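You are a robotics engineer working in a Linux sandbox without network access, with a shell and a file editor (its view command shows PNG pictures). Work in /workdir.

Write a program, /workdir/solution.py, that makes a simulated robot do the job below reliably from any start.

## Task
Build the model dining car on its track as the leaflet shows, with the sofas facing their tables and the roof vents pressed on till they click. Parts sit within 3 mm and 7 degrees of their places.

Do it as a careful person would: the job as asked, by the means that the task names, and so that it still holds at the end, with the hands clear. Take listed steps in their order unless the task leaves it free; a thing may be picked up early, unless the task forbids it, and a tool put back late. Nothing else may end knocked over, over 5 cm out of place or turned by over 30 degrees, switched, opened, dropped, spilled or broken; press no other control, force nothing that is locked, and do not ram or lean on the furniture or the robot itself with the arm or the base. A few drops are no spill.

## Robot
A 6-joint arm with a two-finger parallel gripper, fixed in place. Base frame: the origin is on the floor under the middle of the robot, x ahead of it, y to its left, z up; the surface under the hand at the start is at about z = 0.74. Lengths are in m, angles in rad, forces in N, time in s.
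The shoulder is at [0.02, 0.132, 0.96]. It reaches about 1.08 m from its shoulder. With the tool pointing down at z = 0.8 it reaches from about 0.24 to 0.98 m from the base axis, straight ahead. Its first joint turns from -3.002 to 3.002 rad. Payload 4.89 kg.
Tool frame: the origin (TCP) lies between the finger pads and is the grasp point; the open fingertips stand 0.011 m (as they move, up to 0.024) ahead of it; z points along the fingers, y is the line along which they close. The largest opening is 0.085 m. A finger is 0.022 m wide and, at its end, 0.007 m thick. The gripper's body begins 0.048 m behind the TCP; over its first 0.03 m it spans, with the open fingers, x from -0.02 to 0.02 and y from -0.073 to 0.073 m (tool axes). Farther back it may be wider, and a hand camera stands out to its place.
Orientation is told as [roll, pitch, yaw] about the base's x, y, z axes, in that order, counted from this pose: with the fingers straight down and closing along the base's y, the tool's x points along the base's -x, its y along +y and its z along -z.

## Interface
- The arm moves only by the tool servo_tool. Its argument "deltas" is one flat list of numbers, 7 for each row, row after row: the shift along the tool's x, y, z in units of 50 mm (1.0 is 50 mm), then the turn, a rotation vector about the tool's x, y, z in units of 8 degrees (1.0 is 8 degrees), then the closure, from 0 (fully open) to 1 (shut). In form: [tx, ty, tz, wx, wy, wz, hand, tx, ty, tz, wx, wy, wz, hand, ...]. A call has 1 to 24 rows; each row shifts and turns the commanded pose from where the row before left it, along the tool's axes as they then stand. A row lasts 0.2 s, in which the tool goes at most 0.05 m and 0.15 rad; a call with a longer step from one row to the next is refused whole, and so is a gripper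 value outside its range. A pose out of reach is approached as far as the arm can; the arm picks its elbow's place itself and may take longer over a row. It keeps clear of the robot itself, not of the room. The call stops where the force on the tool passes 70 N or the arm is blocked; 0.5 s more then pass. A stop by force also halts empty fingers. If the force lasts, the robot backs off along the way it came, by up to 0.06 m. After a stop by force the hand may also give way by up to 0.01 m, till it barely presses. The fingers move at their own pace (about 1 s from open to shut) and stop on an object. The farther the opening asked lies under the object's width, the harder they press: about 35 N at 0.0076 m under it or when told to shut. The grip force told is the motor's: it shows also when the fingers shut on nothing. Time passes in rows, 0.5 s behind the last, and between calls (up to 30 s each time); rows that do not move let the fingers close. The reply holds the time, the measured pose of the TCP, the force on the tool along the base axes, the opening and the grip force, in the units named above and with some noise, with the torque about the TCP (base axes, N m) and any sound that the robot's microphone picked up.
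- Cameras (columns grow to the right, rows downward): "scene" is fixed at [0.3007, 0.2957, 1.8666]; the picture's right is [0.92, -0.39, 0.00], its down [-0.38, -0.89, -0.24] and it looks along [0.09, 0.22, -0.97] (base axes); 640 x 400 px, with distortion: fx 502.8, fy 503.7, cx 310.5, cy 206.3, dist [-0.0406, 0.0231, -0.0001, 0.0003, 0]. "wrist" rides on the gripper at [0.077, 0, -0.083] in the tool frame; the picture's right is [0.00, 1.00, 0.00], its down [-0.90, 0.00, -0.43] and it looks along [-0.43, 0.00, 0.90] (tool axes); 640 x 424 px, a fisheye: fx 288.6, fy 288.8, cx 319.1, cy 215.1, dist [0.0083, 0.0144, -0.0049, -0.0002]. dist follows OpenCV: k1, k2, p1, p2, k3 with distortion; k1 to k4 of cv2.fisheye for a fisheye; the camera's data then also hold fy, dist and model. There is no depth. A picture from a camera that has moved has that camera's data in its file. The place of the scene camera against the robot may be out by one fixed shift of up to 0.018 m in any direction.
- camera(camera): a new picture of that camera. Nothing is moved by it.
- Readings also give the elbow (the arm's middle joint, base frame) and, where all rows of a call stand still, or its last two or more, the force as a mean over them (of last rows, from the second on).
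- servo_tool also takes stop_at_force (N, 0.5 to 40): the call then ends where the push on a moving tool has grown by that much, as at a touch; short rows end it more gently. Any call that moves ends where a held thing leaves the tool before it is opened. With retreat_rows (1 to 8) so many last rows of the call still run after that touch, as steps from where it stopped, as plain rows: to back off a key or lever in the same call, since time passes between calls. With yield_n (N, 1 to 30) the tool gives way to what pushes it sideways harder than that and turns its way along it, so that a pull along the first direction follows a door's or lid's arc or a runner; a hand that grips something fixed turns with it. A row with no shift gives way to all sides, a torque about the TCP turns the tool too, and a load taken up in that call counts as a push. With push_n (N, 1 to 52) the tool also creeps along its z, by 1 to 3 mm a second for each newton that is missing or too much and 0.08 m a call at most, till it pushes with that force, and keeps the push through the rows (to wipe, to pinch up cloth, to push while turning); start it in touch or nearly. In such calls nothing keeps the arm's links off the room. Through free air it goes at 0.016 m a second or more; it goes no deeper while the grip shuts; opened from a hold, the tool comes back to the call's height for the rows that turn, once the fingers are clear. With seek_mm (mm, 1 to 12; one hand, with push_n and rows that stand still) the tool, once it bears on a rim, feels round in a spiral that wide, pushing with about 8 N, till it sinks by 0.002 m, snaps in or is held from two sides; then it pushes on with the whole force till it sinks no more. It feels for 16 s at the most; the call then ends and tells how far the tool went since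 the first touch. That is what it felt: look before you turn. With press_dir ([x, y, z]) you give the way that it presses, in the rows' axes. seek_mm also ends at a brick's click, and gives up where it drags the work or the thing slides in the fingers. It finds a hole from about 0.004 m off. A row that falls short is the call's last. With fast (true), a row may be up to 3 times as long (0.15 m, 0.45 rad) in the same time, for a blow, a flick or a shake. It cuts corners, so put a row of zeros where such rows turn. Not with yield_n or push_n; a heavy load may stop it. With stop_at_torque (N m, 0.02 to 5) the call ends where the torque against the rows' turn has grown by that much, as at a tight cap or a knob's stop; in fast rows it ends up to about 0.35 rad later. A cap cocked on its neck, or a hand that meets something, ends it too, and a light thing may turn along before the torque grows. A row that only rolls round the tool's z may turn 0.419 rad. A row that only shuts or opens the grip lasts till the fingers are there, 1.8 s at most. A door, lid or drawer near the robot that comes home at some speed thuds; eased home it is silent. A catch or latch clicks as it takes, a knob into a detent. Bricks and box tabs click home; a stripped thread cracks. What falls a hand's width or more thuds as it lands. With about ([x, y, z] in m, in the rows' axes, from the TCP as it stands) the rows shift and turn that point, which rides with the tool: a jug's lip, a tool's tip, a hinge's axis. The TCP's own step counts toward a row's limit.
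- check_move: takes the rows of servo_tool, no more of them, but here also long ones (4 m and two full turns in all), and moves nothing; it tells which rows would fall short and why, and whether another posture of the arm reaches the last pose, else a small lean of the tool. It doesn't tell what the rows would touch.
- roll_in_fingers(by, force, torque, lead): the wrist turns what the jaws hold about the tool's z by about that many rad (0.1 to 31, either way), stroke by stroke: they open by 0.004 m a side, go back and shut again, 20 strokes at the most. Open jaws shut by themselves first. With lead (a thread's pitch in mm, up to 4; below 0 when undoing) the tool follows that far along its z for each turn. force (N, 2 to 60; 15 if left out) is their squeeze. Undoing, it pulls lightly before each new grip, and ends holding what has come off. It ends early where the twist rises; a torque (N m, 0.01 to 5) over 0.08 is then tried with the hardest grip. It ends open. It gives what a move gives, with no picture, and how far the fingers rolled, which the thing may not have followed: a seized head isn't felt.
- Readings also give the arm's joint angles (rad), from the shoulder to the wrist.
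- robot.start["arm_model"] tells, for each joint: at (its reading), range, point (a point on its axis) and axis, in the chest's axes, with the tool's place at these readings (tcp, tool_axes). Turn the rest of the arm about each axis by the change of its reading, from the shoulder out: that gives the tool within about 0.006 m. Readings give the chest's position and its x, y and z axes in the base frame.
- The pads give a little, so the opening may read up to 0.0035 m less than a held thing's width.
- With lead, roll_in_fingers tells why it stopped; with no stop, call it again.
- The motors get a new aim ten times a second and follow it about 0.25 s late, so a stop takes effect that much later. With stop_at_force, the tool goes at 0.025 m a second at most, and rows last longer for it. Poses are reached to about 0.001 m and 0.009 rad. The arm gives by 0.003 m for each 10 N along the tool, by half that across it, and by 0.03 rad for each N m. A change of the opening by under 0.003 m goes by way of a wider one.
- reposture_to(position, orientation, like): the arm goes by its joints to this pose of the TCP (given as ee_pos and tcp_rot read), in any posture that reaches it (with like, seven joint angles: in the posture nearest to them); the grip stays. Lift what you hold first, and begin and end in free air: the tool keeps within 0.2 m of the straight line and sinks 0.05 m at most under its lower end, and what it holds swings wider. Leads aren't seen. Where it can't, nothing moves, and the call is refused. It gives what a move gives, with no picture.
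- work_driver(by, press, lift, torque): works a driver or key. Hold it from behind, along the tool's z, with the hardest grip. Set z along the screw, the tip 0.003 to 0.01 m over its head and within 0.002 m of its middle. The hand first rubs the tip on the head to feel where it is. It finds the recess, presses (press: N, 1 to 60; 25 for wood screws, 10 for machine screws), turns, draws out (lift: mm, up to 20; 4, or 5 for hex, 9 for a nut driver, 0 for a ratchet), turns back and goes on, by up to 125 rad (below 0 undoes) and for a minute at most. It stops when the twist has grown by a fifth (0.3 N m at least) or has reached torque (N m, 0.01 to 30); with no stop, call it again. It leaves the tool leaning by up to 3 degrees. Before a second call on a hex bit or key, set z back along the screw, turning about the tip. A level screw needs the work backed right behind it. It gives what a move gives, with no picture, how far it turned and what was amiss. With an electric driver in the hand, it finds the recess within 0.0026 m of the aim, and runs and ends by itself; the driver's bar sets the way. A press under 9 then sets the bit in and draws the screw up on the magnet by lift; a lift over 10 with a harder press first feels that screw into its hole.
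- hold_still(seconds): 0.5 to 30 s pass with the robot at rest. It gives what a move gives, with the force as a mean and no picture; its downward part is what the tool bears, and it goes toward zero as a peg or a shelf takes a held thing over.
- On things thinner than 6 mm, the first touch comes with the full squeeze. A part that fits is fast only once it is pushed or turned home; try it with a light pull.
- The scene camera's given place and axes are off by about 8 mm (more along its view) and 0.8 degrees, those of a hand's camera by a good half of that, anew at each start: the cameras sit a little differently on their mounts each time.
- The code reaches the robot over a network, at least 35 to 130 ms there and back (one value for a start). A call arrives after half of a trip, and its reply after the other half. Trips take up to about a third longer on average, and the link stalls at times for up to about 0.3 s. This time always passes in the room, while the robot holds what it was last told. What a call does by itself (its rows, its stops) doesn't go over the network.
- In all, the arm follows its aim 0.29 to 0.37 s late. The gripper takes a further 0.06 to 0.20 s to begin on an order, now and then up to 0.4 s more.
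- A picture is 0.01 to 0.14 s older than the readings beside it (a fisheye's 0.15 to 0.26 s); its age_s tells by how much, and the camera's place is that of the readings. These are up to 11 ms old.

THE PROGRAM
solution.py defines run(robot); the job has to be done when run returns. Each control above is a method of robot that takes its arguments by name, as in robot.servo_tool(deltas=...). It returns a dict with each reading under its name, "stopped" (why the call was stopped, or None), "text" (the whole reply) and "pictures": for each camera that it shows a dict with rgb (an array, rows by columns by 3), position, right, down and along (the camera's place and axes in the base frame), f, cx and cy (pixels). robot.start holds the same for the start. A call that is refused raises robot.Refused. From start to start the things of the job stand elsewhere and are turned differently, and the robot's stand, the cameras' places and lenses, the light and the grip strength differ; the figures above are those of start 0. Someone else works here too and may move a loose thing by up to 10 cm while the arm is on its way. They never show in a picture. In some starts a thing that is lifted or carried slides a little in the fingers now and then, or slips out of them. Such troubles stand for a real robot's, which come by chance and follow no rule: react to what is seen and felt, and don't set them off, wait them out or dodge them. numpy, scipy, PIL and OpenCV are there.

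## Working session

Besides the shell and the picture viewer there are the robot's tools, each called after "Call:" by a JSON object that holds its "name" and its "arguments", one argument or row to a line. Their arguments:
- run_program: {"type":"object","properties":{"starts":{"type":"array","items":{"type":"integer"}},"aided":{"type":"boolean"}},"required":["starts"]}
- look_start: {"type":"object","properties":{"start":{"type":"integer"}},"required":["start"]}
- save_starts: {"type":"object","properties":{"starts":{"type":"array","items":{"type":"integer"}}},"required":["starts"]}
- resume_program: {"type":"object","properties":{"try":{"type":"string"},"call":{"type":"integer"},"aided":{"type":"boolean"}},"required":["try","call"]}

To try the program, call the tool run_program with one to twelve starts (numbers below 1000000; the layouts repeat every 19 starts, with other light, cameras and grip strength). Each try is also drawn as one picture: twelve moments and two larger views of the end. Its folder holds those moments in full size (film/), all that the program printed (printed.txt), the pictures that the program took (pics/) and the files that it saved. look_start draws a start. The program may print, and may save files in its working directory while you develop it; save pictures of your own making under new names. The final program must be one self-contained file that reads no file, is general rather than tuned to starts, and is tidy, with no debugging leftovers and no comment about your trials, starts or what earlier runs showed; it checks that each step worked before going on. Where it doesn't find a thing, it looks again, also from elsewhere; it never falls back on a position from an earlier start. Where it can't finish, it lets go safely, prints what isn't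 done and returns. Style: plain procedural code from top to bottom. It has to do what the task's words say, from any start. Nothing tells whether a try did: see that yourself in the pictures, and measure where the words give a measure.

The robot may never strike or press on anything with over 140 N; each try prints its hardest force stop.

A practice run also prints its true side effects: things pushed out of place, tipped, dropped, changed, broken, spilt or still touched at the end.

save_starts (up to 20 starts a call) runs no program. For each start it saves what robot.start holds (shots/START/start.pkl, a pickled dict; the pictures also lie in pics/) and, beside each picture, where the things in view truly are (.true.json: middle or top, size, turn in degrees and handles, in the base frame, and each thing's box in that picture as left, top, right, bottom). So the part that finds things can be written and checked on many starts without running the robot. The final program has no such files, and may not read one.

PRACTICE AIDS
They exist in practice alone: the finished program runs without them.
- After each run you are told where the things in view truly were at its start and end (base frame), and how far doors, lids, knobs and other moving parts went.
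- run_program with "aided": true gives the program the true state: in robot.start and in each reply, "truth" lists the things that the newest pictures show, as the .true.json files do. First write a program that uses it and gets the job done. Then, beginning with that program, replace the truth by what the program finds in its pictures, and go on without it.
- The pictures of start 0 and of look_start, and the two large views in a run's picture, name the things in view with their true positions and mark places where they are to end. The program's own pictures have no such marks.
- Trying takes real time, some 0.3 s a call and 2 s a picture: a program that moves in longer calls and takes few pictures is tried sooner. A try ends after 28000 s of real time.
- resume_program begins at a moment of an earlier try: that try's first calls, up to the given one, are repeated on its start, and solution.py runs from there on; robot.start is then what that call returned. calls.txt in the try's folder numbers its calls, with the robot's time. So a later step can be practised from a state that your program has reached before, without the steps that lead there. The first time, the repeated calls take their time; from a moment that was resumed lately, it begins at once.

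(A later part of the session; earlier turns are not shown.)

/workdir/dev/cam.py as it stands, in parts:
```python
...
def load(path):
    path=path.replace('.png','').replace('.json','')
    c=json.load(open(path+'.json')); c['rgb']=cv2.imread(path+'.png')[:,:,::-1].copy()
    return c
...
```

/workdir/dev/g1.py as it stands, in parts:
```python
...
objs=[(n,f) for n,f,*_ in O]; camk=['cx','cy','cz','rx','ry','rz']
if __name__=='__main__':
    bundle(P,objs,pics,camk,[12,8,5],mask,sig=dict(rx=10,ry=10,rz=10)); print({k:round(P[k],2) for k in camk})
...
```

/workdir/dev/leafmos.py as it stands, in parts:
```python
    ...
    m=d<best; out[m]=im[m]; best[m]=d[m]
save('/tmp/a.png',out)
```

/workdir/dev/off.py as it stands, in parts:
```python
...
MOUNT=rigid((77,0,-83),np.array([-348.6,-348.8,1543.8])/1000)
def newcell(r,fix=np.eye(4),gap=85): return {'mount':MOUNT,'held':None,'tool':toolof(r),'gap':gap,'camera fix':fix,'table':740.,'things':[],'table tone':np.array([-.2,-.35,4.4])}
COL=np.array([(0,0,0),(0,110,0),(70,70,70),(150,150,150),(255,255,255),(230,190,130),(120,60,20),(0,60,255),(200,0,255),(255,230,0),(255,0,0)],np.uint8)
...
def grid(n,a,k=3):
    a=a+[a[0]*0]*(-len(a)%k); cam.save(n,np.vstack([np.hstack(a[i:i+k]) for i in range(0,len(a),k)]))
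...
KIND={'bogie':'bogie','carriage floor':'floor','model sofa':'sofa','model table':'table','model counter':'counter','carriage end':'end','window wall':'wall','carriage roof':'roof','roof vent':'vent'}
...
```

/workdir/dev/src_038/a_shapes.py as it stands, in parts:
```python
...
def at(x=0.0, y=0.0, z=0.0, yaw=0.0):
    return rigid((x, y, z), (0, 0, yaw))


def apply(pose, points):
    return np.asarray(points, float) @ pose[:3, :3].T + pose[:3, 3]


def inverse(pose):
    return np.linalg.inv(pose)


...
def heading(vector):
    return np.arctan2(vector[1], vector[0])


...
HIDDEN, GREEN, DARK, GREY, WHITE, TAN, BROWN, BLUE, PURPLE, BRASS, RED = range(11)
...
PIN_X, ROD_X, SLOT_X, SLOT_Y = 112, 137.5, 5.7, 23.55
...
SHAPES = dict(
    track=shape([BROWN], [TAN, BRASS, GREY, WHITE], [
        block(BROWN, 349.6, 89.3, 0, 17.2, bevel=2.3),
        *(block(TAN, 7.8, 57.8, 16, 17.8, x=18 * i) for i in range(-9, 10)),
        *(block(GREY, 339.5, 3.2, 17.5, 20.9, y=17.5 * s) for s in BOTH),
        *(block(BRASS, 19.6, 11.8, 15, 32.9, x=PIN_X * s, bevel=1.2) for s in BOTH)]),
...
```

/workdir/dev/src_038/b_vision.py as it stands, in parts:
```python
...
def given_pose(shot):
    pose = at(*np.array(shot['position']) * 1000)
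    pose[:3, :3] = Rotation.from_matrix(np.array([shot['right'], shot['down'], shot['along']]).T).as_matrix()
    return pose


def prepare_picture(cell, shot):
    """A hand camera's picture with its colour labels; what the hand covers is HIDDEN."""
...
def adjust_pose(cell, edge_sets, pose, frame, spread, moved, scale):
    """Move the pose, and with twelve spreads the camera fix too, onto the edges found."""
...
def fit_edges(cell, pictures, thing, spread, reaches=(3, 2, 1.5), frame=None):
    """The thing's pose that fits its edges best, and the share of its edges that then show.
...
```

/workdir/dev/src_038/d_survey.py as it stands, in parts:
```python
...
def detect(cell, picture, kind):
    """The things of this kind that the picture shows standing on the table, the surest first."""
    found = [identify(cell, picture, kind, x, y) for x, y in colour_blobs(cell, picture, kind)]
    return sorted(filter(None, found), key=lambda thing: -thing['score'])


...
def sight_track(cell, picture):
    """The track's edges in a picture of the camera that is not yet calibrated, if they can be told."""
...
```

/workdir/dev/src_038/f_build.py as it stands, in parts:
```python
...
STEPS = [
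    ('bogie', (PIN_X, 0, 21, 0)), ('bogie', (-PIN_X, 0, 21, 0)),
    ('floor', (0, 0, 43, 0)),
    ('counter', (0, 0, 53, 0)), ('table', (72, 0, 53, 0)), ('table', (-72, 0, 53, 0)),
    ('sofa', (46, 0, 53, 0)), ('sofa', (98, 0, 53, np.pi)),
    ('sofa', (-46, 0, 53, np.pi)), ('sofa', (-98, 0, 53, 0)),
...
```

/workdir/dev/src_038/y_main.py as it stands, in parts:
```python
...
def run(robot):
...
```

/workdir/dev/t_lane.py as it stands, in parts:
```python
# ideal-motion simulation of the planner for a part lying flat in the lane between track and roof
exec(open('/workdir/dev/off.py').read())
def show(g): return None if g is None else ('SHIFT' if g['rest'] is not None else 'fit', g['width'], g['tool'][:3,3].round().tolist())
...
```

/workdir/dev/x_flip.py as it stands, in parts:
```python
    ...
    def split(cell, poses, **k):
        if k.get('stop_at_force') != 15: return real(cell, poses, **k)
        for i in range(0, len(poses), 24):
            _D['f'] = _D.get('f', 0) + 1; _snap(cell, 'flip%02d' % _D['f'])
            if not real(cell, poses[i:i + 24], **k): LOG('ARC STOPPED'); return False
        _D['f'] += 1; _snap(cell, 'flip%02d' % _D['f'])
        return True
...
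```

```bash
cd /workdir; cat dev/src/a_shapes.py dev/src/d_survey.py
```

```text
"""Build the model dining car on its track, part by part, as the leaflet shows.

Lengths are in millimetres and poses are 4 x 4 matrices in the base frame. The dict
`cell` holds the robot, its last reading and the things found on the table. Parts are
found by colour and outline in the hand camera's pictures, then measured by fitting the
edges of their shapes.
"""
from functools import lru_cache
from itertools import islice, product

import cv2
import numpy as np
from scipy.ndimage import maximum_filter1d
from scipy.spatial import ConvexHull, cKDTree
from scipy.spatial.transform import Rotation


# ---------------------------------------------------------------- poses

def rigid(shift=(0, 0, 0), turn=(0, 0, 0)):
    pose = np.eye(4)
    pose[:3, :3] = Rotation.from_rotvec(turn).as_matrix()
    pose[:3, 3] = shift
    return pose


def at(x=0.0, y=0.0, z=0.0, yaw=0.0):
    return rigid((x, y, z), (0, 0, yaw))


def apply(pose, points):
    return np.asarray(points, float) @ pose[:3, :3].T + pose[:3, 3]


def inverse(pose):
    return np.linalg.inv(pose)


def turn_of(pose):
    return Rotation.from_matrix(pose[:3, :3]).as_rotvec()


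def heading(vector):
    return np.arctan2(vector[1], vector[0])


def wrap(angle):
    return (angle + np.pi) % (2 * np.pi) - np.pi


def tool_pose(position, yaw, tilt=0.0):
    """The tool with its camera facing along yaw and its fingers tilted that way."""
    return at(*position, yaw) @ rigid(turn=(0, np.pi - tilt, 0))


def yaw_and_tilt(tool):
    return heading(tool[:3, 1]) - np.pi / 2, np.arctan2(-tool[2, 0], -tool[2, 2])


# ---------------------------------------------------------------- shapes

def solid(colour, corners):
    """A convex solid: its corners, faces and edges with the normals on both sides."""
    corners = np.array(corners, float)
    hull = ConvexHull(corners)
    normals = hull.equations[:, :3]
    edges = np.array([(face[k - 1], face[k - 2], i, j)
                      for i, face in enumerate(hull.simplices)
                      for k, j in enumerate(hull.neighbors[i])
                      if j > i and normals[i] @ normals[j] < 0.9999])
    return dict(colour=colour, corners=corners, triangles=corners[hull.simplices],
                planes=np.unique(hull.equations.round(6), axis=0),
                ends=corners[edges[:, :2]], normals=normals[edges[:, 2:]])


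def block(colour, length, width, bottom, top, x=0.0, y=0.0, bevel=0.0):
    half = np.array([length, width, top - bottom]) / 2
    signs = np.array([(i, j, k) for i in (-1, 1) for j in (-1, 1) for k in (-1, 1)])
    corners = np.vstack([signs * (half - bevel * (1 - axis)) for axis in np.eye(3)])
    return solid(colour, np.unique(corners, axis=0) + (x, y, (top + bottom) / 2))


def turned(colour, profile, x=0.0):
    angles = np.arange(20) * np.pi / 10
    return solid(colour, [(x + r * np.cos(a), r * np.sin(a), z) for r, z in profile for a in angles])


def sheet(height):
    """The leaflet up to this height; it leans back by 30 degrees."""
    return solid(WHITE, [(210 * s, y + 0.577 * z, z) for s in BOTH for y in (0, 4) for z in (0, height)])


def surface_points(solids, spacing):
    points = []
    for a, b, c in np.vstack([part['triangles'] for part in solids]):
        n = int(max(np.linalg.norm(b - a), np.linalg.norm(c - a)) / spacing * 1.5) + 1
        u, v = np.mgrid[:n + 1, :n + 1].reshape(2, -1, 1) / n
        points.append((a + u * (b - a) + v * (c - a))[(u + v)[:, 0] < 1.001])
    points = np.vstack(points)
    return points[np.unique((points // spacing), axis=0, return_index=True)[1]]


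def wall(y=0.0, z=0.0):
    """A window wall: its two rails, its end panels and the pillars between its windows."""
    pieces = [(261.6, 42.5, 49.6, 0), (261.6, 0, 20, 0),
              *((length, 0, 49.6, x * s) for length, x in ((25.6, 118), (21, 28.5)) for s in BOTH)]
    return [block(PURPLE, length, 4.15, z + bottom, z + top, x, y, 0.55) for length, bottom, top, x in pieces]


def rack(*slots):
    """The rack with walls in these of its slots."""
    base = block(TAN, 279.7, 83.9, 0, RACK_TOP)
    return shape([TAN, BROWN, PURPLE], [RED], [base, *(part for y in slots for part in wall(y, RACK_Z))],
                 outline=[base, *(block(PURPLE, 262, 4, RACK_Z, 56, y=y) for y in slots)])


def shape(main, others, solids, outline=None):
    """A thing that stands on z = 0: its main and other colours, its solids, and those it is found by."""
    corners = np.vstack([part['corners'] for part in solids])
    radius = np.hypot(corners[:, 0], corners[:, 1]).max()
    return dict(main=main, colours=main + others, solids=solids, outline=outline or solids,
                corners=corners, radius=radius, height=corners[:, 2].max(),
                cloud=np.vstack([corners, surface_points(solids, 3 + radius / 50)]))


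HIDDEN, GREEN, DARK, GREY, WHITE, TAN, BROWN, BLUE, PURPLE, BRASS, RED = range(11)
BOTH = (1, -1)
PIN_X, ROD_X, SLOT_X, SLOT_Y = 112, 137.5, 5.7, 23.55
RACK_Y, RACK_Z, RACK_TOP = 25, 6, 19.4

SHAPES = dict(
    track=shape([BROWN], [TAN, BRASS, GREY, WHITE], [
        block(BROWN, 349.6, 89.3, 0, 17.2, bevel=2.3),
        *(block(TAN, 7.8, 57.8, 16, 17.8, x=18 * i) for i in range(-9, 10)),
        *(block(GREY, 339.5, 3.2, 17.5, 20.9, y=17.5 * s) for s in BOTH),
        *(block(BRASS, 19.6, 11.8, 15, 32.9, x=PIN_X * s, bevel=1.2) for s in BOTH)]),
    bogie=shape([DARK], [GREY, BRASS], [
        block(DARK, 65.7, 45.8, 19.7, 21.8),
        block(DARK, 65.5, 28.6, 4.4, 21),
        *(block(DARK, 59.5, 2, 8.1, 21, y=21.5 * s) for s in BOTH),
        turned(BRASS, [(3.9, 21), (3.9, 28.5), (2.3, 30.2)])]),
    floor=shape([TAN], [BROWN, BRASS], [
        block(TAN, 299.6, 57.7, 0, 9.8),
        *(block(BROWN, 4.8, 17.7, 8, 14.9, x=x, bevel=1) for x in (-98, -72, -46, 0, 46, 72, 98)),
        *(block(BROWN, 5.8, 33.7, 8, 15.1, x=ROD_X * s, bevel=1) for s in BOTH),
        *(block(DARK, 9.4, 9.4, 9, 9.82, x=PIN_X * s) for s in BOTH),
        *(turned(BRASS, [(2.9, 9), (2.9, 81.2), (1.7, 83)], x=ROD_X * s) for s in BOTH)]),
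    counter=shape([RED], [BRASS, BROWN], [
        block(RED, 21.6, 35.7, 0, 23.9, bevel=0.55), block(DARK, 5.8, 18.8, -0.02, 1),
        turned(BRASS, [(5.9, 23), (5.9, 34.9), (2.5, 38.5)])]),
    table=shape([WHITE], [GREY], [
        block(WHITE, 23.7, 35.7, 19.3, 21.3, bevel=0.7),
        block(WHITE, 11.7, 33.6, 0, 20), block(DARK, 5.8, 18.8, -0.02, 1)]),
    sofa=shape([BLUE], [], [
        block(BLUE, 17.9, 35.8, 0, 13.1, bevel=0.7), block(DARK, 5.8, 18.8, -0.02, 1),
        block(BLUE, 5.5, 35.4, 10, 28.8, x=-5.95, bevel=1)]),
    end=shape([PURPLE], [DARK, GREY], [
        block(PURPLE, 18.1, 57.8, 0, 49.9, x=-3.35),
        block(PURPLE, 24.8, 41.9, 0, 49.9),
        *(block(PURPLE, 24.8, 2.8, 0, 49.9, y=27.5 * s) for s in BOTH),
        block(DARK, 7, 7, 49, 49.92), block(DARK, 7, 35, -0.02, 1),
        block(DARK, 5, 24.4, 2.4, 44, x=-14)]),
    wall=shape([PURPLE], [], wall()),
    roof=shape([WHITE], [], [
        solid(WHITE, [(152.9 * i, y * j, z) for i in BOTH for j in BOTH
                      for y, z in ((28.75, 0), (28.75, 8.1), (22.5, 12.4), (10.5, 14.75))]),
        *(turned(DARK, [(3.9, 14), (3.9, 14.77)], x=ROD_X * s) for s in BOTH)]),
    vent=shape([BRASS], [TAN], [turned(BRASS, [(8.55, 0), (8.55, 10.65), (3.9, 14.9)])]),
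    rack=rack(RACK_Y, -RACK_Y), empty_rack=rack(),
    leaflet=shape([WHITE], [GREY, TAN, BROWN, PURPLE, RED, BLUE], [sheet(257), block(WHITE, 420, 150, 0, 4, y=75)],
                  outline=[sheet(110)]),
)


def finger_reach(gap):
    """How far the fingertips stand ahead of the TCP at this opening."""
    return np.sqrt(57.15 ** 2 - (gap / 2 - 5.5) ** 2) - 32.85


@lru_cache
def hand_solids(gap):
    """Fingers, links, body, camera and wrist in the tool frame."""
    inner, tip = gap / 2, finger_reach(gap)
    pad = [(11, inner, tip), (11, inner + 7.5, tip), (11, inner, tip - 38), (11, inner + 10, tip - 38)]
    knuckle = [(9, inner + 12, tip - 10), (14, inner + 1, tip - 38), (14, inner + 31, tip - 46),
               (14, inner + 31, tip - 56), (14, inner + 1, tip - 56)]
    links = [(20, inner + 2, tip - 39), (20, inner + 14, tip - 39), (14, inner + 31, tip - 50),
             (14, 64 + inner / 6, -60), (14, 64 + inner / 6, -90), (20, 5, -90), (20, 5, -70)]
    return [*(solid(DARK, [(x * i, y * s, z) for x, y, z in outline for i in BOTH])
              for outline in (pad, knuckle, links) for s in BOTH),
            block(DARK, 76, 90, -150, -63), block(DARK, 60, 50, -125, -74, x=68),
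            block(DARK, 100, 100, -300, -80)]


def cast(solids, eye, rays):
    """For each ray, the first hit as a multiple of its length, with the colour and normal there."""
    depth, colour, normal = np.full(len(rays), np.inf), np.full(len(rays), HIDDEN), np.zeros_like(rays)
    for part in solids:
        planes = part['planes']
        slope = rays @ planes[:, :3].T
        crossing = -(planes[:, :3] @ eye + planes[:, 3]) / np.where(slope == 0, 1e-12, slope)
        entering = np.where(slope < 0, crossing, -np.inf)
        enter, leave = entering.max(1), np.where(slope < 0, np.inf, crossing).min(1)
        hit = (enter > 0) & (enter < leave) & (enter < depth)
        depth[hit], colour[hit], normal[hit] = enter[hit], part['colour'], planes[entering[hit].argmax(1), :3]
    return depth, colour, normal


# ---------------------------------------------------------------- keeping track of the things

LEVEL = (3, 3, 0, 0, 0, 0.1)
NEEDED = dict(floor=1, rack=1, roof=1, bogie=2, counter=1, table=2, sofa=4, end=2, vent=2)
STATIONS = [(0, -100), (0, 170), (-380, -40), (380, -40), (-330, 230), (330, 230)]


def things_of(cell, kind, placed=False):
    return [thing for thing in cell['things'] if thing['kind'] == kind and thing['placed'] == placed]


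def apart(pose, other):
    return np.linalg.norm(pose[:2, 3] - other[:2, 3])


def stands_loose(cell, thing):
    return not thing['placed'] and thing['pose'][2, 2] > 0.9999 and abs(thing['pose'][2, 3] - cell['table']) < 0.5


def gap_between(thing, other):
    points = apply(thing['pose'], SHAPES[thing['kind']]['cloud'])
    return distance_to(SHAPES[other['kind']]['solids'], other['pose'], points)


def collide(thing, other):
    return gap_between(thing, other) < (3 if other['kind'] == 'leaflet' else -3)


def refit(cell, picture, thing):
    """The pose of a thing that should be within a millimetre or so of its known one, and the fit's quality."""
    return fit_edges(cell, [picture], thing, (0.5, 0.5, 0, 0, 0, 0.5 / SHAPES[thing['kind']]['radius']))


def silhouette(cell, picture, thing, colours=None, margin=0):
    """The pixels that the thing covers, or only its solids of these colours."""
    mask = np.zeros(picture['labels'].shape, np.uint8)
    for part in SHAPES[thing['kind']]['solids']:
        if colours is None or part['colour'] in colours:
            for corners in part['triangles'] if len(part['triangles']) <= 44 else [part['corners']]:
                border = np.linspace(corners, np.roll(corners, 1, axis=0), 6).reshape(-1, 3)
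                pixels = project(cell, picture, apply(thing['pose'], border))
                cv2.fillConvexPoly(mask, cv2.convexHull(pixels.round().astype(np.int32)), 1)
    return cv2.dilate(mask, None, iterations=margin) > 0


def colour_overlap(cell, picture, thing):
    """How well the thing's silhouette and the patch of its colours there cover each other, from 0 to 1."""
    inside = silhouette(cell, picture, thing)
    around = (cv2.dilate(inside.astype(np.uint8), None, iterations=7) > 0) & ~inside
    own = np.isin(picture['labels'], SHAPES[thing['kind']]['colours'])
    return (own & inside).sum() / ((inside & (picture['labels'] != HIDDEN)).sum() + (own & around).sum() + 1)


def labels_at(cell, picture, thing, points):
    """The colours that the picture shows at these points of the thing; HIDDEN where they are not in view."""
    pixels = project(cell, picture, points)[None].astype(np.float32)
    labels = cv2.remap(picture['labels'], pixels, None, cv2.INTER_NEAREST, borderValue=HIDDEN)[0]
    return np.where(unobstructed(cell, picture, thing, points), labels, HIDDEN)


def colour_share(cell, picture, thing):
    """The share of the thing that is in view, and the share of that which has its colours."""
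    model = SHAPES[thing['kind']]
    labels = labels_at(cell, picture, thing, apply(thing['pose'], model['cloud'][::len(model['cloud']) // 150 + 1]))
    return (labels != HIDDEN).mean(), np.isin(labels, model['colours']).sum() / max((labels != HIDDEN).sum(), 1)


def identify(cell, picture, kind, x, y):
    """The thing of this kind that stands about there, if the picture shows one."""
    radius = SHAPES[kind]['radius']
    full_turn = dict(vent=0.1, sofa=2 * np.pi, end=2 * np.pi).get(kind, np.pi)
    poses = [at(x, y, cell['table'], yaw) for yaw in np.arange(0, full_turn, np.pi / 12)]
    matches = match_outline(cell, picture, kind, poses, 0.4 * radius + 4)
    options = []
    for overlap, _, pose in matches[:3]:
        if overlap > max(0.4, 0.85 * matches[0][0]):
            poses = [pose @ at(yaw=turn) for turn in np.radians([-6, -3, 0, 3, 6])]
            for overlap, on_table, pose in match_outline(cell, picture, kind, poses, 4 + radius / 6)[:1]:
                thing = dict(kind=kind, pose=pose, placed=False)
                thing['pose'], quality = fit_edges(cell, [picture], thing, LEVEL, (4, 2.5, 1.5))
                thing['score'] = overlap + quality
                if overlap > 0.55 and on_table > 0.45 and quality > 0.3 and thing['score'] + on_table > 2.05:
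                    options.append(thing)
    return max(options, key=lambda thing: thing['score'], default=None)


def detect(cell, picture, kind):
    """The things of this kind that the picture shows standing on the table, the surest first."""
    found = [identify(cell, picture, kind, x, y) for x, y in colour_blobs(cell, picture, kind)]
    return sorted(filter(None, found), key=lambda thing: -thing['score'])


def detect_leaflet(cell, picture):
    """The leaflet, which leans behind the track and faces it, if the picture shows it."""
    leaflet = dict(kind='leaflet', pose=cell['track']['pose'] @ at(y=260), placed=True)
    for turns, reach in ((np.arange(-40, 41, 5), 150), (np.arange(-6, 7), 40), (np.arange(-2, 2.1, 0.5), 12)):
        poses = [leaflet['pose'] @ at(yaw=turn) for turn in np.radians(turns)]
        matches = match_outline(cell, picture, 'leaflet', poses, reach)
        if not matches:
            return []
        leaflet['score'], _, leaflet['pose'] = matches[0]
    leaflet['pose'], quality = fit_edges(cell, [picture], leaflet, LEVEL, (6, 4, 2.5))
    return [leaflet] if leaflet['score'] > 0.68 and quality > 0.5 else []


def update_things(cell, picture):
    """Check the loose things that are in view, and add those that are new or were moved."""
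    if not things_of(cell, 'leaflet', True):
        cell['things'] += detect_leaflet(cell, picture)
    eye = camera_pose(cell, picture)
    unexplained, doubtful = dict(picture, labels=picture['labels'].copy()), []
    for thing in cell['things']:
        in_view, coloured = colour_share(cell, picture, thing)
        if in_view > 0.5 and stands_loose(cell, thing):
            pose, quality = fit_edges(cell, [picture], thing, LEVEL, (4, 2.5, 1.5))
            if quality < 0.4 or coloured < 0.5:
                doubtful.append((thing, coloured))
                continue
            if apart(eye, pose) < eye[2, 3] - cell['table']:
                thing['pose'] = pose
        if in_view:
            unexplained['labels'][silhouette(cell, picture, thing, margin=1)] = HIDDEN
    for thing, _ in doubtful:
        forget(cell, thing)
    for kind, count in NEEDED.items():
        if len(things_of(cell, kind, True)) == count or count == 1 and things_of(cell, kind):
            continue
        for thing in detect(cell, unexplained, kind)[:count]:
            surplus = sum(other['kind'] == kind for other in cell['things']) >= count
            if thing['score'] > 1.45 * surplus and not any(collide(thing, other) for other in cell['things']):
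                cell['things'].append(thing)
    for thing, coloured in doubtful:
        replaced = any(other['kind'] == thing['kind'] and apart(other['pose'], thing['pose'])
                       < SHAPES[thing['kind']]['radius'] for other in cell['things'])
        if coloured > 0.35 and not replaced:
            cell['things'].append(thing)


def overview(cell, point, turn=0.0):
    """Look down from high over the point, or from as near to it as the arm gets."""
    distance = np.hypot(*point[:2])
    views = [tool_pose((*point[:2] * np.clip(distance, *limits) / distance, cell['table'] + 305),
                       heading(point) + turn) for limits in ((400, 800), (460, 700))]
    return look_from(cell, views)


def middle_of_parts(cell, picture):
    """The middle of the coloured parts that the picture shows on the green table, else the point under the hand."""
    low = cell['tool'][:2, 3] - 700
    labels = plan_view(cell, picture, low, low + 1400, cell['table'], 4)
    table = cv2.morphologyEx((labels == GREEN).astype(np.uint8), cv2.MORPH_CLOSE, np.ones((25, 25)), borderValue=0)
    parts = np.argwhere(np.isin(labels, [TAN, BLUE, PURPLE, RED]) & (table > 0))
    return low + 4 * np.median(parts, axis=0)[::-1] if len(parts) > 30 else cell['tool'][:2, 3]


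def find_track(cell):
    """Go over the middle of the parts and look for the track; its y axis points away from the robot."""
    picture = prepare_picture(cell, cell['robot'].start['pictures']['wrist'])
    for turn in (0, 0, 1.2, -1.2, 2.2, -2.2):
        picture = overview(cell, middle_of_parts(cell, picture), turn) or picture
        for track in detect(cell, picture, 'track')[:1]:
            if track['pose'][:2, 1] @ track['pose'][:2, 3] < 0:
                track['pose'] = track['pose'] @ at(yaw=np.pi)
            return dict(track, placed=True)
    raise Unfinished('the track was not found')


def search_table(cell, wanted):
    """Look the table over, and again from other sides, till so many of each kind are known."""
    for turn, shift in ((0, 0), (1.3, 60), (-1.3, -60)):
        for x, y in STATIONS:
            if things_of(cell, 'leaflet', True) and all(len(things_of(cell, kind)) >= wanted[kind] for kind in wanted):
                return
            if picture := overview(cell, apply(cell['track']['pose'], (x + shift, y + shift, 0)), turn):
                update_things(cell, picture)


def sight_track(cell, picture):
    """The track's edges in a picture of the camera that is not yet calibrated, if they can be told."""
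    for z in (0, 6, -6, 11, -11):
        poses = [cell['track']['pose'] @ at(z=z, yaw=yaw) for yaw in np.radians([-2, -1, 0, 1, 2])]
        for _, _, pose in match_outline(cell, picture, 'track', poses, 25)[:1]:
            pose, quality = fit_edges(cell, [picture], dict(cell['track'], pose=pose),
                                      (5, 5, 8, 0.02, 0.02, 0.05), (6, 4, 3, 2, 1.5))
            if quality > 0.65:
                return find_edges(cell, picture, cell['track'], pose, 1.5)
    return None


def calibrate(cell):
    """Find how the hand camera sits on its mount, and the table's height, from views of the track."""
    track, pictures, tools = cell['track'], [], []
    for x, turn, tilt in ((0, 0, 0), (0, 0, 0.3), (0, 0, -0.5), (100, 1.4, 0), (-90, 2.6, 0),
                          (-100, -1.4, 0), (90, -2.6, 0)):
        point = apply(track['pose'], (x, 0, 20))
        if picture := look_from(cell, views_of(point, 105, [neutral_yaw(point) + turn], [tilt])):
            pictures.append(picture)
            tools.append(cell['tool'])
    edge_sets = [edges for picture in pictures if (edges := sight_track(cell, picture))]
    if len(edge_sets) < 3:
        raise Mishap('the hand camera could not be calibrated on the track')
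    spread = (20, 20, 20, 0, 0, 0.1, 10, 10, 10, 0.03, 0.03, 0.03)
    for scale in (10, 2, 0.5):
        track['pose'], _, _ = adjust_pose(cell, edge_sets, track['pose'], track['pose'], spread, np.zeros(12), scale)
    track['pose'], quality = fit_edges(cell, pictures, track, spread, (3, 2, 1.5))
    if quality < 0.6:
        raise Mishap('the views of the track do not agree')
    cell['table'] = track['pose'][2, 3]
    # The camera's given places also stand a little aside of the readings, the same way everywhere.
    gaps = np.concatenate([picture['given'][:3, 3] - tool[:3, 3] for picture, tool in zip(pictures, tools)])
    terms = np.vstack([np.c_[tool[:3, :3], np.eye(3)[:, :2]] for tool in tools])
    solution = np.linalg.lstsq(terms, gaps, rcond=None)[0]
    turns = [(inverse(tool) @ picture['given'])[:3, :3] for picture, tool in zip(pictures, tools)]
    cell['mount'] = rigid(solution[:3], Rotation.from_matrix(turns).mean().as_rotvec())
    cell['reading offset'] = cell['reading offset'] + np.append(solution[3:], 0)
```

```bash
cd /workdir; cat > dev/audit.py <<'EOF'
# measures the inside of the car in the last pictures before the roof went on
exec(open('/workdir/dev/off.py').read())
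import os
def shots(run):
    out=[]
    for f in sorted(glob.glob(f'/workdir/runs/{run}/pics/*_wrist.json'),key=lambda f:int(os.path.basename(f).split('_')[0])):
        s=json.load(open(f)); s['file']=f[:-5]+'.png'; out.append(s)
    return out
def pic(cell,s):
    s['rgb']=cv2.imread(s['file'])[...,::-1].copy(); return prepare_picture(cell,s)
def audit(run):
    cell={'mount':MOUNT,'held':None,'gap':85,'camera fix':np.eye(4),'table':740.,'things':[],'table tone':np.array([-.2,-.35,4.4])}
    S=shots(run); P=[pic(cell,s) for s in S[1:11]]
    for i,p in enumerate(P):
        d=detect(cell,p,'track')
        if d: break
    track=cell['track']=dict(d[0],placed=True)
    if track['pose'][:2,1]@track['pose'][:2,3]<0: track['pose']=track['pose']@at(yaw=np.pi)
    P=[p for p in P[i+1:] if p['tool'][2,3]<950]
    es=[e for p in P if (e:=sight_track(cell,p))]; spread=(20,20,20,0,0,.1,10,10,10,.03,.03,.03)
    for sc in (10,2,.5): track['pose'],_,_=adjust_pose(cell,es,track['pose'],track['pose'],spread,np.zeros(12),sc)
    track['pose'],q=fit_edges(cell,[e['picture'] for e in es],track,spread,(3,2,1.5)); cell['table']=track['pose'][2,3]
    T=track['pose']; cell['things']=[track]+[dict(kind=k,pose=T@at(*p),placed=True,place=p) for k,p in STEPS[2:14]]
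    views={}
    for s in S:
        t=inverse(T)@given_pose(s)@inverse(MOUNT)
        if abs(abs(t[0,3])-ROD_X)<6 and abs(t[1,3])<6 and abs(t[2,3]-168)<4:
            cell['gap']=20; p=pic(cell,s)
            if (p['labels']==BLUE).sum()>300: views[t[0,3]>0]=p
    V=list(views.values()); res=[]
    for th in cell['things'][1:]:
        pose,q=fit_edges(cell,V,th,(1,1,0,0,0,1/SHAPES[th['kind']]['radius']),(4,3,2,1.5)); th['pose']=pose
        if th['kind']=='floor':
            for o in cell['things'][2:]: o['pose']=pose@at(z=-43)@at(*o['place'])
        d=inverse(T@at(*th['place']))@pose; res.append((th['kind'],np.hypot(*d[:2,3]),abs(np.degrees(heading(d[:3,0]))),q))
    print(run,'views',len(V),'max mm %.1f max deg %.1f min quality %.2f'%(max(r[1] for r in res),max(r[2] for r in res),min(r[3] for r in res)),' '.join('%s:%.1f'%(r[0][0],r[1]) for r in res))
    ims=[]
    for p in V:
        im=(255*(p['image']/255.)**.6).astype(np.uint8)[10:330,240:400]; ims.append(np.rot90(im).copy())
    while len(ims)<2: ims.append(np.zeros((160,320,3),np.uint8))
    im=cv2.resize(np.hstack(ims),None,fx=1.25,fy=1.25,interpolation=cv2.INTER_CUBIC); cv2.putText(im,run[9:],(5,18),0,.6,(255,255,0),2); return im
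if __name__=='__main__':
    runs=sorted(os.path.basename(d) for d in glob.glob(f'/workdir/runs/{sys.argv[1]}_start*'))
    grid('/tmp/a.png',[audit(r) for r in runs],2)
EOF
OMP_NUM_THREADS=1 python dev/audit.py 038
```

```text
038_start1012 views 2 max mm 1.9 max deg 1.2 min quality 0.59 f:1.1 c:1.4 t:1.6 t:0.9 s:1.4 s:0.7 s:1.0 s:1.9 e:1.5 e:0.9 w:1.2 w:0.9
038_start1013 views 2 max mm 1.8 max deg 1.2 min quality 0.61 f:1.2 c:1.8 t:1.8 t:0.9 s:1.0 s:1.4 s:1.2 s:1.3 e:1.5 e:1.3 w:1.3 w:1.0
038_start1014 views 2 max mm 1.1 max deg 1.5 min quality 0.55 f:0.2 c:0.4 t:0.5 t:0.7 s:0.4 s:0.7 s:0.2 s:0.9 e:1.0 e:1.1 w:0.6 w:0.6
038_start1015 views 2 max mm 2.4 max deg 2.6 min quality 0.32 f:1.8 c:1.6 t:1.6 t:1.9 s:0.7 s:2.1 s:1.1 s:0.7 e:1.9 e:1.6 w:1.2 w:2.4
038_start1016 views 2 max mm 1.8 max deg 2.0 min quality 0.48 f:0.5 c:1.3 t:0.7 t:0.6 s:1.8 s:1.5 s:1.0 s:1.0 e:0.9 e:0.6 w:1.2 w:0.7
038_start1017 views 2 max mm 2.2 max deg 1.3 min quality 0.49 f:1.0 c:1.5 t:1.8 t:1.2 s:1.7 s:1.4 s:1.0 s:0.2 e:2.2 e:0.6 w:1.6 w:1.9
038_start1018 views 2 max mm 2.8 max deg 2.0 min quality 0.51 f:1.2 c:1.6 t:1.3 t:1.4 s:1.5 s:1.4 s:1.4 s:2.8 e:1.7 e:1.7 w:1.8 w:1.0
038_start1019 views 2 max mm 1.6 max deg 0.5 min quality 0.64 f:0.7 c:1.1 t:0.4 t:0.5 s:1.2 s:1.5 s:1.6 s:1.1 e:1.1 e:1.3 w:0.8 w:1.1
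038_start1020 views 2 max mm 1.8 max deg 2.4 min quality 0.53 f:1.0 c:1.4 t:1.0 t:1.6 s:1.4 s:1.5 s:1.6 s:1.6 e:1.2 e:1.7 w:1.2 w:1.8
038_start1021 views 2 max mm 1.6 max deg 3.4 min quality 0.62 f:0.7 c:1.3 t:1.4 t:0.8 s:0.9 s:1.4 s:0.8 s:1.5 e:1.6 e:0.7 w:1.0 w:0.5
038_start1022 views 2 max mm 1.9 max deg 1.7 min quality 0.00 f:1.0 c:1.0 t:1.6 t:1.2 s:0.8 s:1.0 s:1.4 s:0.7 e:1.8 e:1.1 w:1.9 w:0.9
038_start1023 views 2 max mm 1.8 max deg 2.1 min quality 0.52 f:1.0 c:1.3 t:1.5 t:1.8 s:1.6 s:1.6 s:1.1 s:1.2 e:1.6 e:1.7 w:1.3 w:1.7
```

View /tmp/a.png

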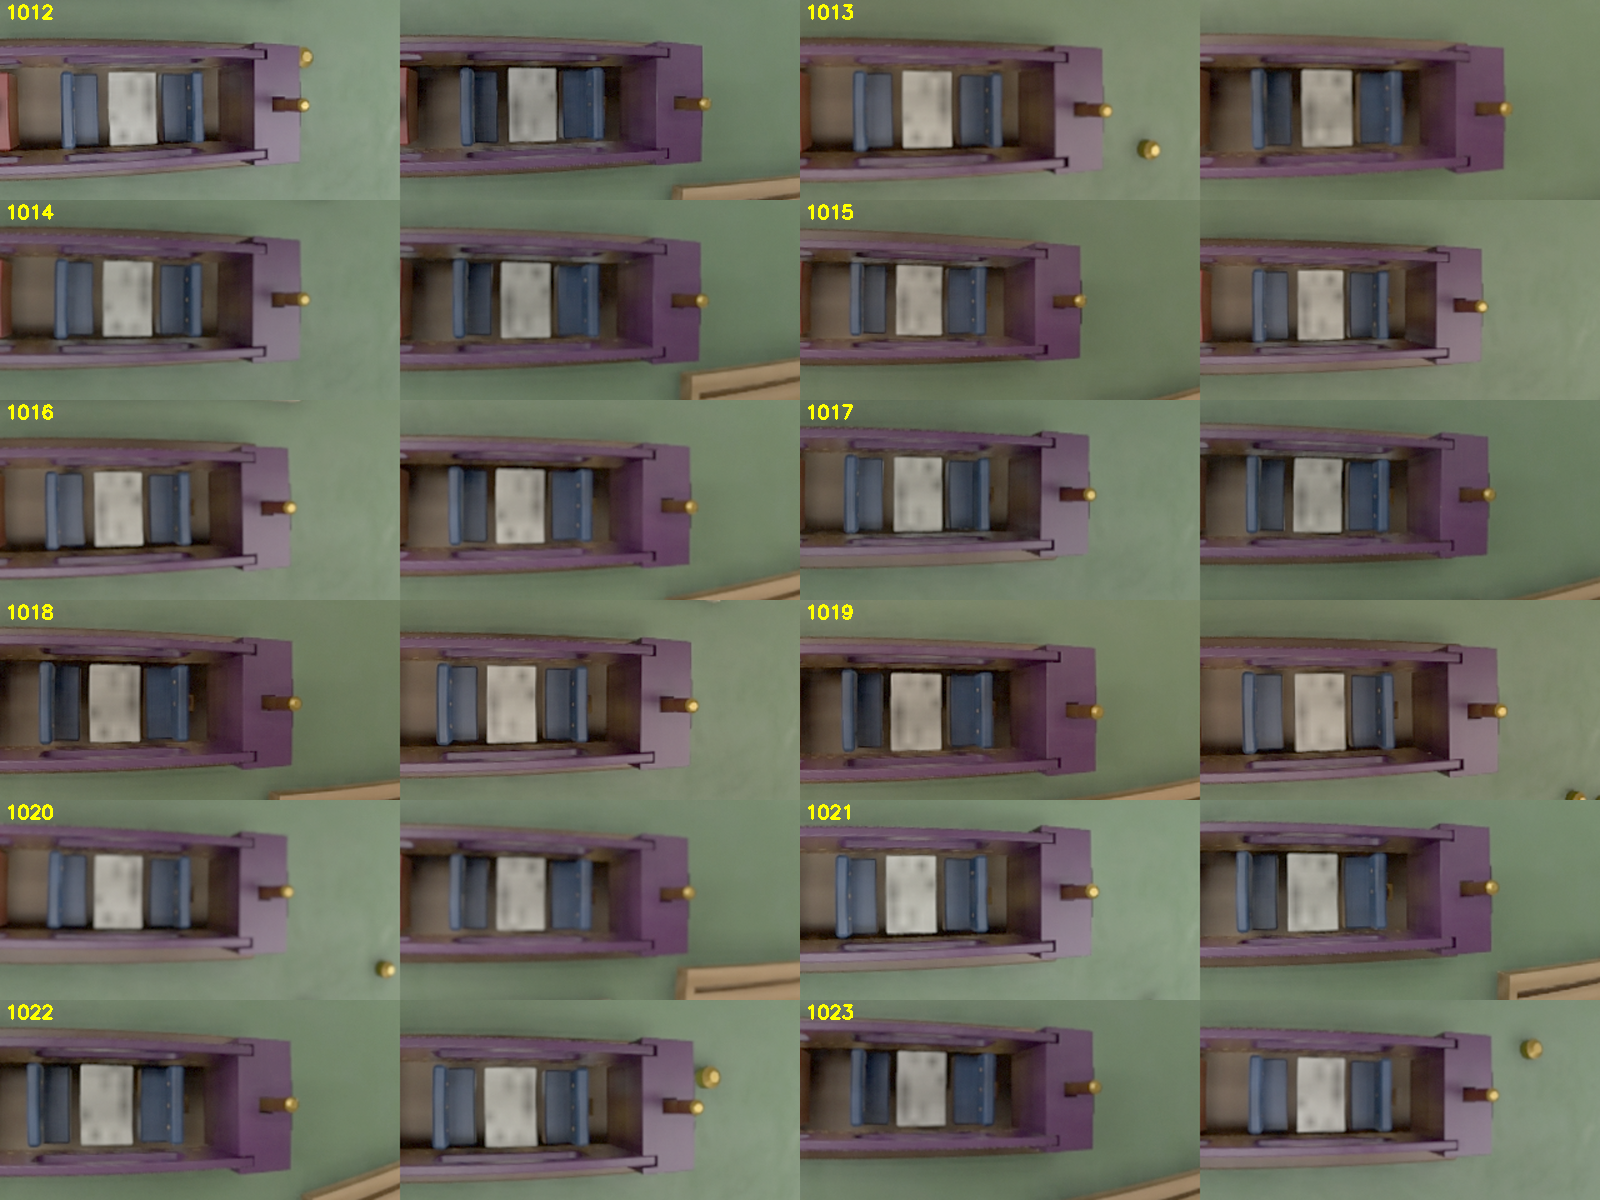

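```bash
cd /workdir; cat dev/src/z_debug.py; cat /tmp/mv.py; ls runs | cut -c1-3 | uniq -c | tail -14; python - <<'EOF'
import pickle,glob
d=pickle.load(open(sorted(glob.glob('/workdir/runs/036_start96/p*.pkl'))[-20],'rb')); print(d['truth'][:3])
EOF
```

```text
# ================= dev hooks (not in the final program)
import pickle as _pk, time as _tm, traceback as _tb
np.set_printoptions(precision=2, suppress=True, linewidth=220)
_D = dict(n=0, calls=0, t0=_tm.time(), truth=None, cell=None, clock=0, step=-1)
_NAME = dict(floor='carriage floor', sofa='model sofa', table='model table', counter='model counter', end='carriage end', wall='window wall', roof='carriage roof', vent='roof vent')
def _xya(p): return np.array([p[0, 3], p[1, 3], p[2, 3], np.degrees(heading(p[:3, 0]))])
def _v6(p): return np.r_[p[:3, 3], turn_of(p) * 1000]
_F = open('log.txt', 'w')
def LOG(*a): print('[%d %.0fs]' % (_D['calls'], _D['clock']), *a, flush=True, file=_F)
def _state(cell): return {k: v for k, v in cell.items() if k != 'robot'}
def REPORT(cell):
    LOG('fix', _v6(cell['camera fix']), cell['reading offset'], cell['mount'][:3, 3], 'table %.2f' % cell['table'], 'real %.0f' % (_tm.time() - _D['t0']))
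    for t in sorted(cell['things'], key=lambda t: t['kind']): print('   ', t['kind'], _xya(t['pose']), '%.2f' % t.get('score', 0), t['placed'], file=_F)
class _Robot:
    def __init__(s, r): s.r = r; s.start = r.start; s.Refused = r.Refused
    def __getattr__(s, n):
        f = getattr(s.r, n)
        def g(**k):
            try: q = f(**k)
            except s.Refused as e:
                LOG('REFUSED', e); _D['calls'] += 1; raise
            _D['calls'] += 1; _D['clock'] = q.get('clock', _D['clock'])
            if q.get('truth'): _D['truth'] = q['truth']
            if n != 'camera':
                if q.get('stopped') and (_D.get('seat') is None or 'as was asked' not in q['stopped']): LOG('STOPPED', q['stopped'], q['wrist_force'])
                if q.get('heard'): LOG('SOUND', q.get('heard'))
            return q
        return g
_note = note_reading
def note_reading(cell, reply): _D['cell'] = cell; _note(cell, reply)
_prep = prepare_picture
def prepare_picture(cell, shot):
    _D['n'] += 1; s = dict(shot); s['rgb'] = cv2.imencode('.png', shot['rgb'])[1]
    _pk.dump(dict(shot=s, cell=_state(cell), truth=_D['truth'], calls=_D['calls']), open('p%03d.pkl' % _D['n'], 'wb'))
    return _prep(cell, shot)
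_upd = update_things
def update_things(cell, picture):
    b = {id(t): t for t in cell['things']}; t0 = _tm.time(); _upd(cell, picture); a = {id(t): t for t in cell['things']}
    f = lambda t: '%s(%.0f,%.0f,%.0f|%.2f)' % (t['kind'], *_xya(t['pose'])[[0, 1, 3]], t.get('score', 0))
    LOG('p%03d' % _D['n'], _xya(cell['tool']).round(), '%.1fs' % (_tm.time() - t0), *['+' + f(t) for i, t in a.items() if i not in b], *['-' + f(t) for i, t in b.items() if i not in a])
_run = run
RESUME = None
DROPS = None
def run(robot):
    robot = _Robot(robot)
    _D['rng'] = np.random.default_rng(int(robot.start['pictures']['wrist']['rgb'].sum()) if 'wrist' in (robot.start.get('pictures') or {}) else 1)
    _D['drops'] = list(DROPS(_D['rng'])) if DROPS else []
    if _D['drops']: LOG('test drops at steps', _D['drops'])
    try:
        return _run(robot)
    except Exception: LOG('CRASH', _tb.format_exc()); raise
    finally: REPORT(_D['cell'])
def _done(c): return sum(t['placed'] and t['kind'] in GUIDES for t in c['things'])
def _wrap(name, before=None, after=None):
    f = globals()[name]
    def g(cell, *a, **k):
        b = before(cell, *a) if before else None
        r = f(cell, *a, **k)
        if after: after(cell, r, b, *a)
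        return r
    globals()[name] = g
def _near(t):
    return min([x for x in _D['truth'] or [] if x['name'] == _NAME.get(t['kind'], t['kind'])], key=lambda x: np.linalg.norm(np.array(x['centre']) * 1000 - t['pose'][:3, 3]), default=None)
def _truth(t):
    x = _near(t)
    if not x: return ''
    k = SHAPES[t['kind']]['corners']; mid = apply(t['pose'], (k.min(0) + k.max(0)) / 2)
    return 'TRUE d %s yaw %s tilt %s' % ((np.array(x['centre']) * 1000 - mid).round(1), x['yaw'], x['tilt'])
def _tilt(p): return 'tilt %.0f' % np.degrees(np.arccos(np.clip(p[2, 2], -1, 1)))
def _bi(c, k, p):
    if _D['step'] == STEPS.index((k, p)): return
    i = _D['step'] = STEPS.index((k, p)); LOG('===== step', i, k, p, 'real %.0f' % (_tm.time() - _D['t0']))
    _pk.dump(dict(cell=_state(c), calls=_D['calls'], n=_D['n']), open('s%02d.pkl' % i, 'wb'))
_try = try_part
def try_part(cell, kind, place):
    _bi(cell, kind, place); _D['seat'] = None; _D['all'] = False; _D['tries'] = _D.get('tries', 0) + 1
    _pk.dump(dict(cell=_state(cell), calls=_D['calls'], n=_D['n']), open('t%02d.pkl' % _D['tries'], 'wb'))
    try: return _try(cell, kind, place)
    except Mishap as e: LOG('MISHAP', kind, e, '(next t%02d)' % (_D['tries'] + 1), 'tool', _xya(cell['tool']), 'line', [f.name for f in _tb.extract_tb(e.__traceback__)][2:]); raise
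_wrap('prepare', None, lambda c, r, b: REPORT(c))
_wrap('find_part', None, lambda c, t, b, *a: LOG('found', t['kind'], _xya(t['pose']), _tilt(t['pose']), _truth(t)))
_wrap('locate', lambda c, *a: (_tm.time(), _D['n']), lambda c, t, b, k, p: LOG('LOCATE p%03d-%03d %.0fs' % (b[1] + 1, _D['n'], _tm.time() - b[0]), _xya(p), '->', (_xya(t['pose']), _tilt(t['pose']), t['score'], _truth(t)) if t else None))
_wrap('best_grip', lambda c, *a: _tm.time(), lambda c, r, b, t, g: g and not (c['held'] and c['held']['kind'] == 'wall') and LOG('grip of %d' % len(g), '%.1fs' % (_tm.time() - b), None if r is None else ('SHIFT' if r['rest'] is not None else 'SCOOP' if len(r['way']) > 1 else 'fit', np.degrees(yaw_and_tilt(r['pose'] @ r['way'][0])).round().tolist(), r['width'], r['opening'], r['tool'][:3, 3], 'cost %.1f' % r['cost'], 'stretch %.0f' % stretch(r['pose'] @ r['way'][0]))))
_wrap('set_down', lambda c: c['held'], lambda c, r, t: LOG('set down', _xya(t['pose']), _tilt(t['pose']), 'track', apply(inverse(c['track']['pose']), t['pose'][:3, 3])))
_wrap('pick_up', None, lambda c, r, b, t, g: LOG('pick p%03d' % _D['n'], 'gap %.1f' % c['gap'], 'F', c['force'], _v6(t['in hand'] @ g['tool']), _truth(t)))
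def _am(c, r, b, p):
    t = c['held']; d = _v6(t['in hand'] @ inverse(b))
    x = _near(t); k = SHAPES[t['kind']]['corners']; mid = apply(t['pose'], (k.min(0) + k.max(0)) / 2)
    LOG('in hand p%03d' % _D['n'], d, 'gap %.1f' % c['gap'], 'SLID' if abs(d[2]) > 1 else '', 'TRUE d %s tilt %s' % (p['tool'][:3, :3].T @ (np.array(x['centre']) * 1000 - mid), x['tilt']) if x else '')
_wrap('measure_in_hand', lambda c, p: c['held']['in hand'], _am)
_wrap('measure_car', lambda c, p: [(t, t['pose']) for t in c['things']], lambda c, r, b, p: LOG('car p%03d' % _D['n'], *['%s %s' % (t['kind'], _v6(inverse(q) @ t['pose'])[[0, 1, 5]]) for t, q in b if t['pose'] is not q]))
def _bw(c, seat, top): _D['seat'] = seat; return c['held']['in hand']
def _aw(c, r, b, *a): _D['seat'] = None; LOG('level wall', _v6(c['held']['in hand'] @ inverse(b)))
_wrap('level_wall', _bw, _aw)
def _bl(c, seat, e): _D['seat'] = _D['last seat'] = seat; LOG('hover', _v6(inverse(seat) @ c['held']['pose']), _truth(c['held']))
def _al(c, r, b, *a): _D['seat'] = None; LOG('lower ->', '%.2f' % r)
_wrap('lower', _bl, _al)
_wrap('press_home', lambda c: _D.update(seat=_D['last seat']), lambda c, r, b: _al(c, r, b))
def _af(c, r, b, *a):
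    s = _D.get('seat')
    if s is not None and c['held']: LOG('    ', _v6(inverse(s) @ c['held']['pose']), 'F', s[:3, :3].T @ c['force'], 'M', s[:3, :3].T @ c['moment'], '' if r else 'stop')
_wrap('follow', None, _af)
def _as(c, r, b, t, place):
    LOG('CHECK p%03d' % _D['n'], t['kind'], r, 'vs seat', _v6(inverse(seat_of(c, t['kind'], place)) @ t['pose'])[[0, 1, 5]], _truth(t))
_wrap('sits_well', None, _as)
_wrap('draw_out', lambda c: c['held']['pose'], lambda c, r, b: apart(b, c['held']['pose']) > 2 and LOG('DRAWN OUT', c['held']['pose'][:3, 3] - b[:3, 3]))
_wrap('ways_out', None, lambda c, r, b, *a: LOG('way out', r[0]))
def _ad(c, r, b, t): _D['all'] = False; LOG('DRAGGED', t['kind'], _xya(t['pose']), '->', _xya(c['lost'][t['kind']]), '%.0fs' % (_tm.time() - b))
_wrap('drag_clear', lambda c, t: _D.update(all=True) or _tm.time(), _ad)
_wrap('follow', None, lambda c, r, b, *a: _D.get('all') and LOG('  at', _xya(c['tool']), np.degrees(yaw_and_tilt(c['tool'])).round(), 'F', c['force'], 'gap %.1f' % c['gap'], r))
_wrap('pick_up', lambda c, t, g: _D.update(all=t['kind'] == 'wall' and t['pose'][2, 2] < 0.9), lambda c, *a: _D.update(all=False))
_insert = insert
def insert(cell, kind, place):
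    if _D['step'] in _D['drops']:
        _D['drops'].remove(_D['step']); rows = int(_D['rng'].integers(5, 15))
        goal = at(z=GUIDES[kind][0] + 12) @ seat_of(cell, kind, place) @ inverse(cell['held']['in hand'])
        real = follow
        def partial(cell, poses, **k):
            globals()['follow'] = real
            n = int(_D['rng'].integers(4, len(poses))); m = max(n - 12, 0)
            if m: real(cell, poses[:m], rest=0)
            leg = poses[m:n + 1]; p = poses[n - 2] @ cell['held']['in hand']
            LOG('TEST DROP', kind, _xya(p), 'track', apply(inverse(cell['track']['pose']), p[:3, 3]), n, len(poses))
            steps = [inverse(a) @ b for a, b in zip([cell['aim'], *leg], leg)]
            wide = float(np.clip(1 - (cell['gap'] + 12) / 85.3, 0, 1))
            rows = [[*s[:3, 3] / 50, *turn_of(s) / np.radians(8), wide if i >= len(steps) - 3 else 1.0] for i, s in enumerate(steps)]
            note_reading(cell, cell['robot'].servo_tool(deltas=np.ravel(rows).tolist()))
            set_opening(cell, 0); raise Mishap('test drop failed')
        globals()['follow'] = partial
        travel(cell, goal)
    return _insert(cell, kind, place)

_wrap('check_furniture', lambda c, p: len(steps_left(c)), lambda c, r, b, p: b != len(steps_left(c)) and LOG('UNDONE p%03d' % _D['n'], steps_left(c)[0]))
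_wrap('make_room', lambda c, t, s: LOG('MAKE ROOM', t['kind'], apply(inverse(c['track']['pose']), t['pose'][:3, 3])) or _pk.dump(dict(cell=_state(c), thing=t), open('m%02d.pkl' % _D['tries'], 'wb')))
import pickle,glob,sys,numpy as np
run=sys.argv[1]; names=sys.argv[2].split(','); last={}
for f in sorted(glob.glob(f'/workdir/runs/{run}/p*.pkl')):
    d=pickle.load(open(f,'rb'))
    for name in names:
        L=[(np.round(np.array(t['centre'])*1000).astype(int).tolist(),t['yaw'],t['tilt']) for t in d['truth'] or [] if t['name']==name]
        if L and str(L)!=last.get(name):
            print(f[-8:-4],d['calls'],name,L); last[name]=str(L)
     12 025
      1 026
      1 027
      1 028
      4 029
      1 030
     12 031
     12 032
     12 033
      4 034
     12 035
     12 036
      1 037
     12 038
[{'name': 'bogie', 'centre': [0.616, 0.212, 0.776], 'size': [0.066, 0.046, 0.03], 'yaw': -90.0, 'tilt': 0, 'foot_top_z': [0.761, 0.791]}, {'name': 'bogie', 'centre': [0.616, -0.012, 0.776], 'size': [0.066, 0.046, 0.03], 'yaw': 90.0, 'tilt': 0, 'foot_top_z': [0.761, 0.791]}, {'name': 'carriage floor', 'centre': [0.616, 0.1, 0.824], 'size': [0.3, 0.058, 0.083], 'yaw': -90.0, 'tilt': 0, 'foot_top_z': [0.783, 0.866]}]
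```

```bash
cd /workdir; cat > /tmp/offs.py <<'EOF'
exec(open('/workdir/dev/off.py').read())
import os,collections
R=collections.defaultdict(list)
for run in sorted(glob.glob('/workdir/runs/03[1236]_start*')):
    fs=sorted(glob.glob(run+'/p*.pkl'))
    if not fs: continue
    seen={};T=None
    for f in fs[:6]+fs[-45:]:
        d=pickle.load(open(f,'rb'))
        for t in d['truth'] or []:
            if t['name']=='track plinth' and T is None:
                T=at(*np.array(t['centre'][:2])*1000,740,np.radians(t['yaw']))
                if T[:2,1]@T[:2,3]<0: T=T@at(yaw=np.pi)
        if T is None: continue
        for t in d['truth'] or []:
            k=KIND.get(t['name'])
            for i,(kk,p) in enumerate(STEPS):
                if kk==k:
                    c=SHAPES[k]['corners']; mid=apply(at(*p),(c.min(0)+c.max(0))/2)
                    e=apply(inverse(T),np.array(t['centre'])*1000)-mid
                    if np.linalg.norm(e)<6 and abs(e[2])<1.5: seen[i]=e
    for i,e in seen.items(): R[i].append(e)
for i in sorted(R):
    e=np.array(R[i]); r=np.hypot(e[:,0],e[:,1]); print(i,STEPS[i][0],len(e),'mean',e.mean(0),'sd',e.std(0),'r top',np.sort(r)[-5:])
EOF
OMP_NUM_THREADS=1 python /tmp/offs.py
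```

```text
2 floor 5 mean [ 0.85  0.2  -0.5 ] sd [0.53 0.6  0.  ] r top [1.   1.   1.   1.41 1.41]
3 counter 5 mean [ 1.05 -0.08 -0.24] sd [0.32 0.89 0.  ] r top [1.   1.   1.41 1.41 2.  ]
4 table 5 mean [ 1.01  0.06 -0.64] sd [0.52 0.83 0.  ] r top [1.09 1.41 1.42 1.54 1.54]
5 table 5 mean [ 0.47 -0.37 -0.64] sd [0.5  0.82 0.  ] r top [0.92 0.92 1.   1.29 1.42]
6 sofa 5 mean [ 0.68  0.06 -0.39] sd [0.44 0.83 0.  ] r top [0.67 0.67 1.   1.55 1.56]
7 sofa 5 mean [ 0.65  0.26 -0.39] sd [0.43 1.11 0.  ] r top [0.76 0.99 0.99 1.73 2.  ]
8 sofa 5 mean [ 0.88 -0.37 -0.39] sd [0.54 0.82 0.  ] r top [0.75 1.   1.6  1.62 1.62]
9 sofa 5 mean [ 0.82 -0.28 -0.39] sd [0.71 0.35 0.  ] r top [0.42 0.76 1.   1.33 1.83]
10 end 5 mean [ 0.46 -0.08  0.05] sd [0.   0.77 0.  ] r top [0.46 0.46 0.46 1.1  1.49]
11 end 5 mean [ 0.73 -0.71  0.05] sd [0.53 0.45 0.  ] r top [0.55 0.75 0.75 1.71 1.81]
12 wall 5 mean [ 0.06 -0.22  0.2 ] sd [0.7  0.43 0.  ] r top [0.74 0.74 0.74 0.92 1.1 ]
13 wall 5 mean [ 0.42 -0.14  0.2 ] sd [0.72 0.63 0.  ] r top [0.55 0.74 0.74 1.39 1.5 ]
14 roof 4 mean [ 0.78  0.07 -0.39] sd [0.13 0.79 0.  ] r top [1.   1.   1.   1.41]
15 vent 3 mean [0.66 0.57 0.55] sd [0.31 0.42 0.  ] r top [0.81 1.09 1.12]
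```

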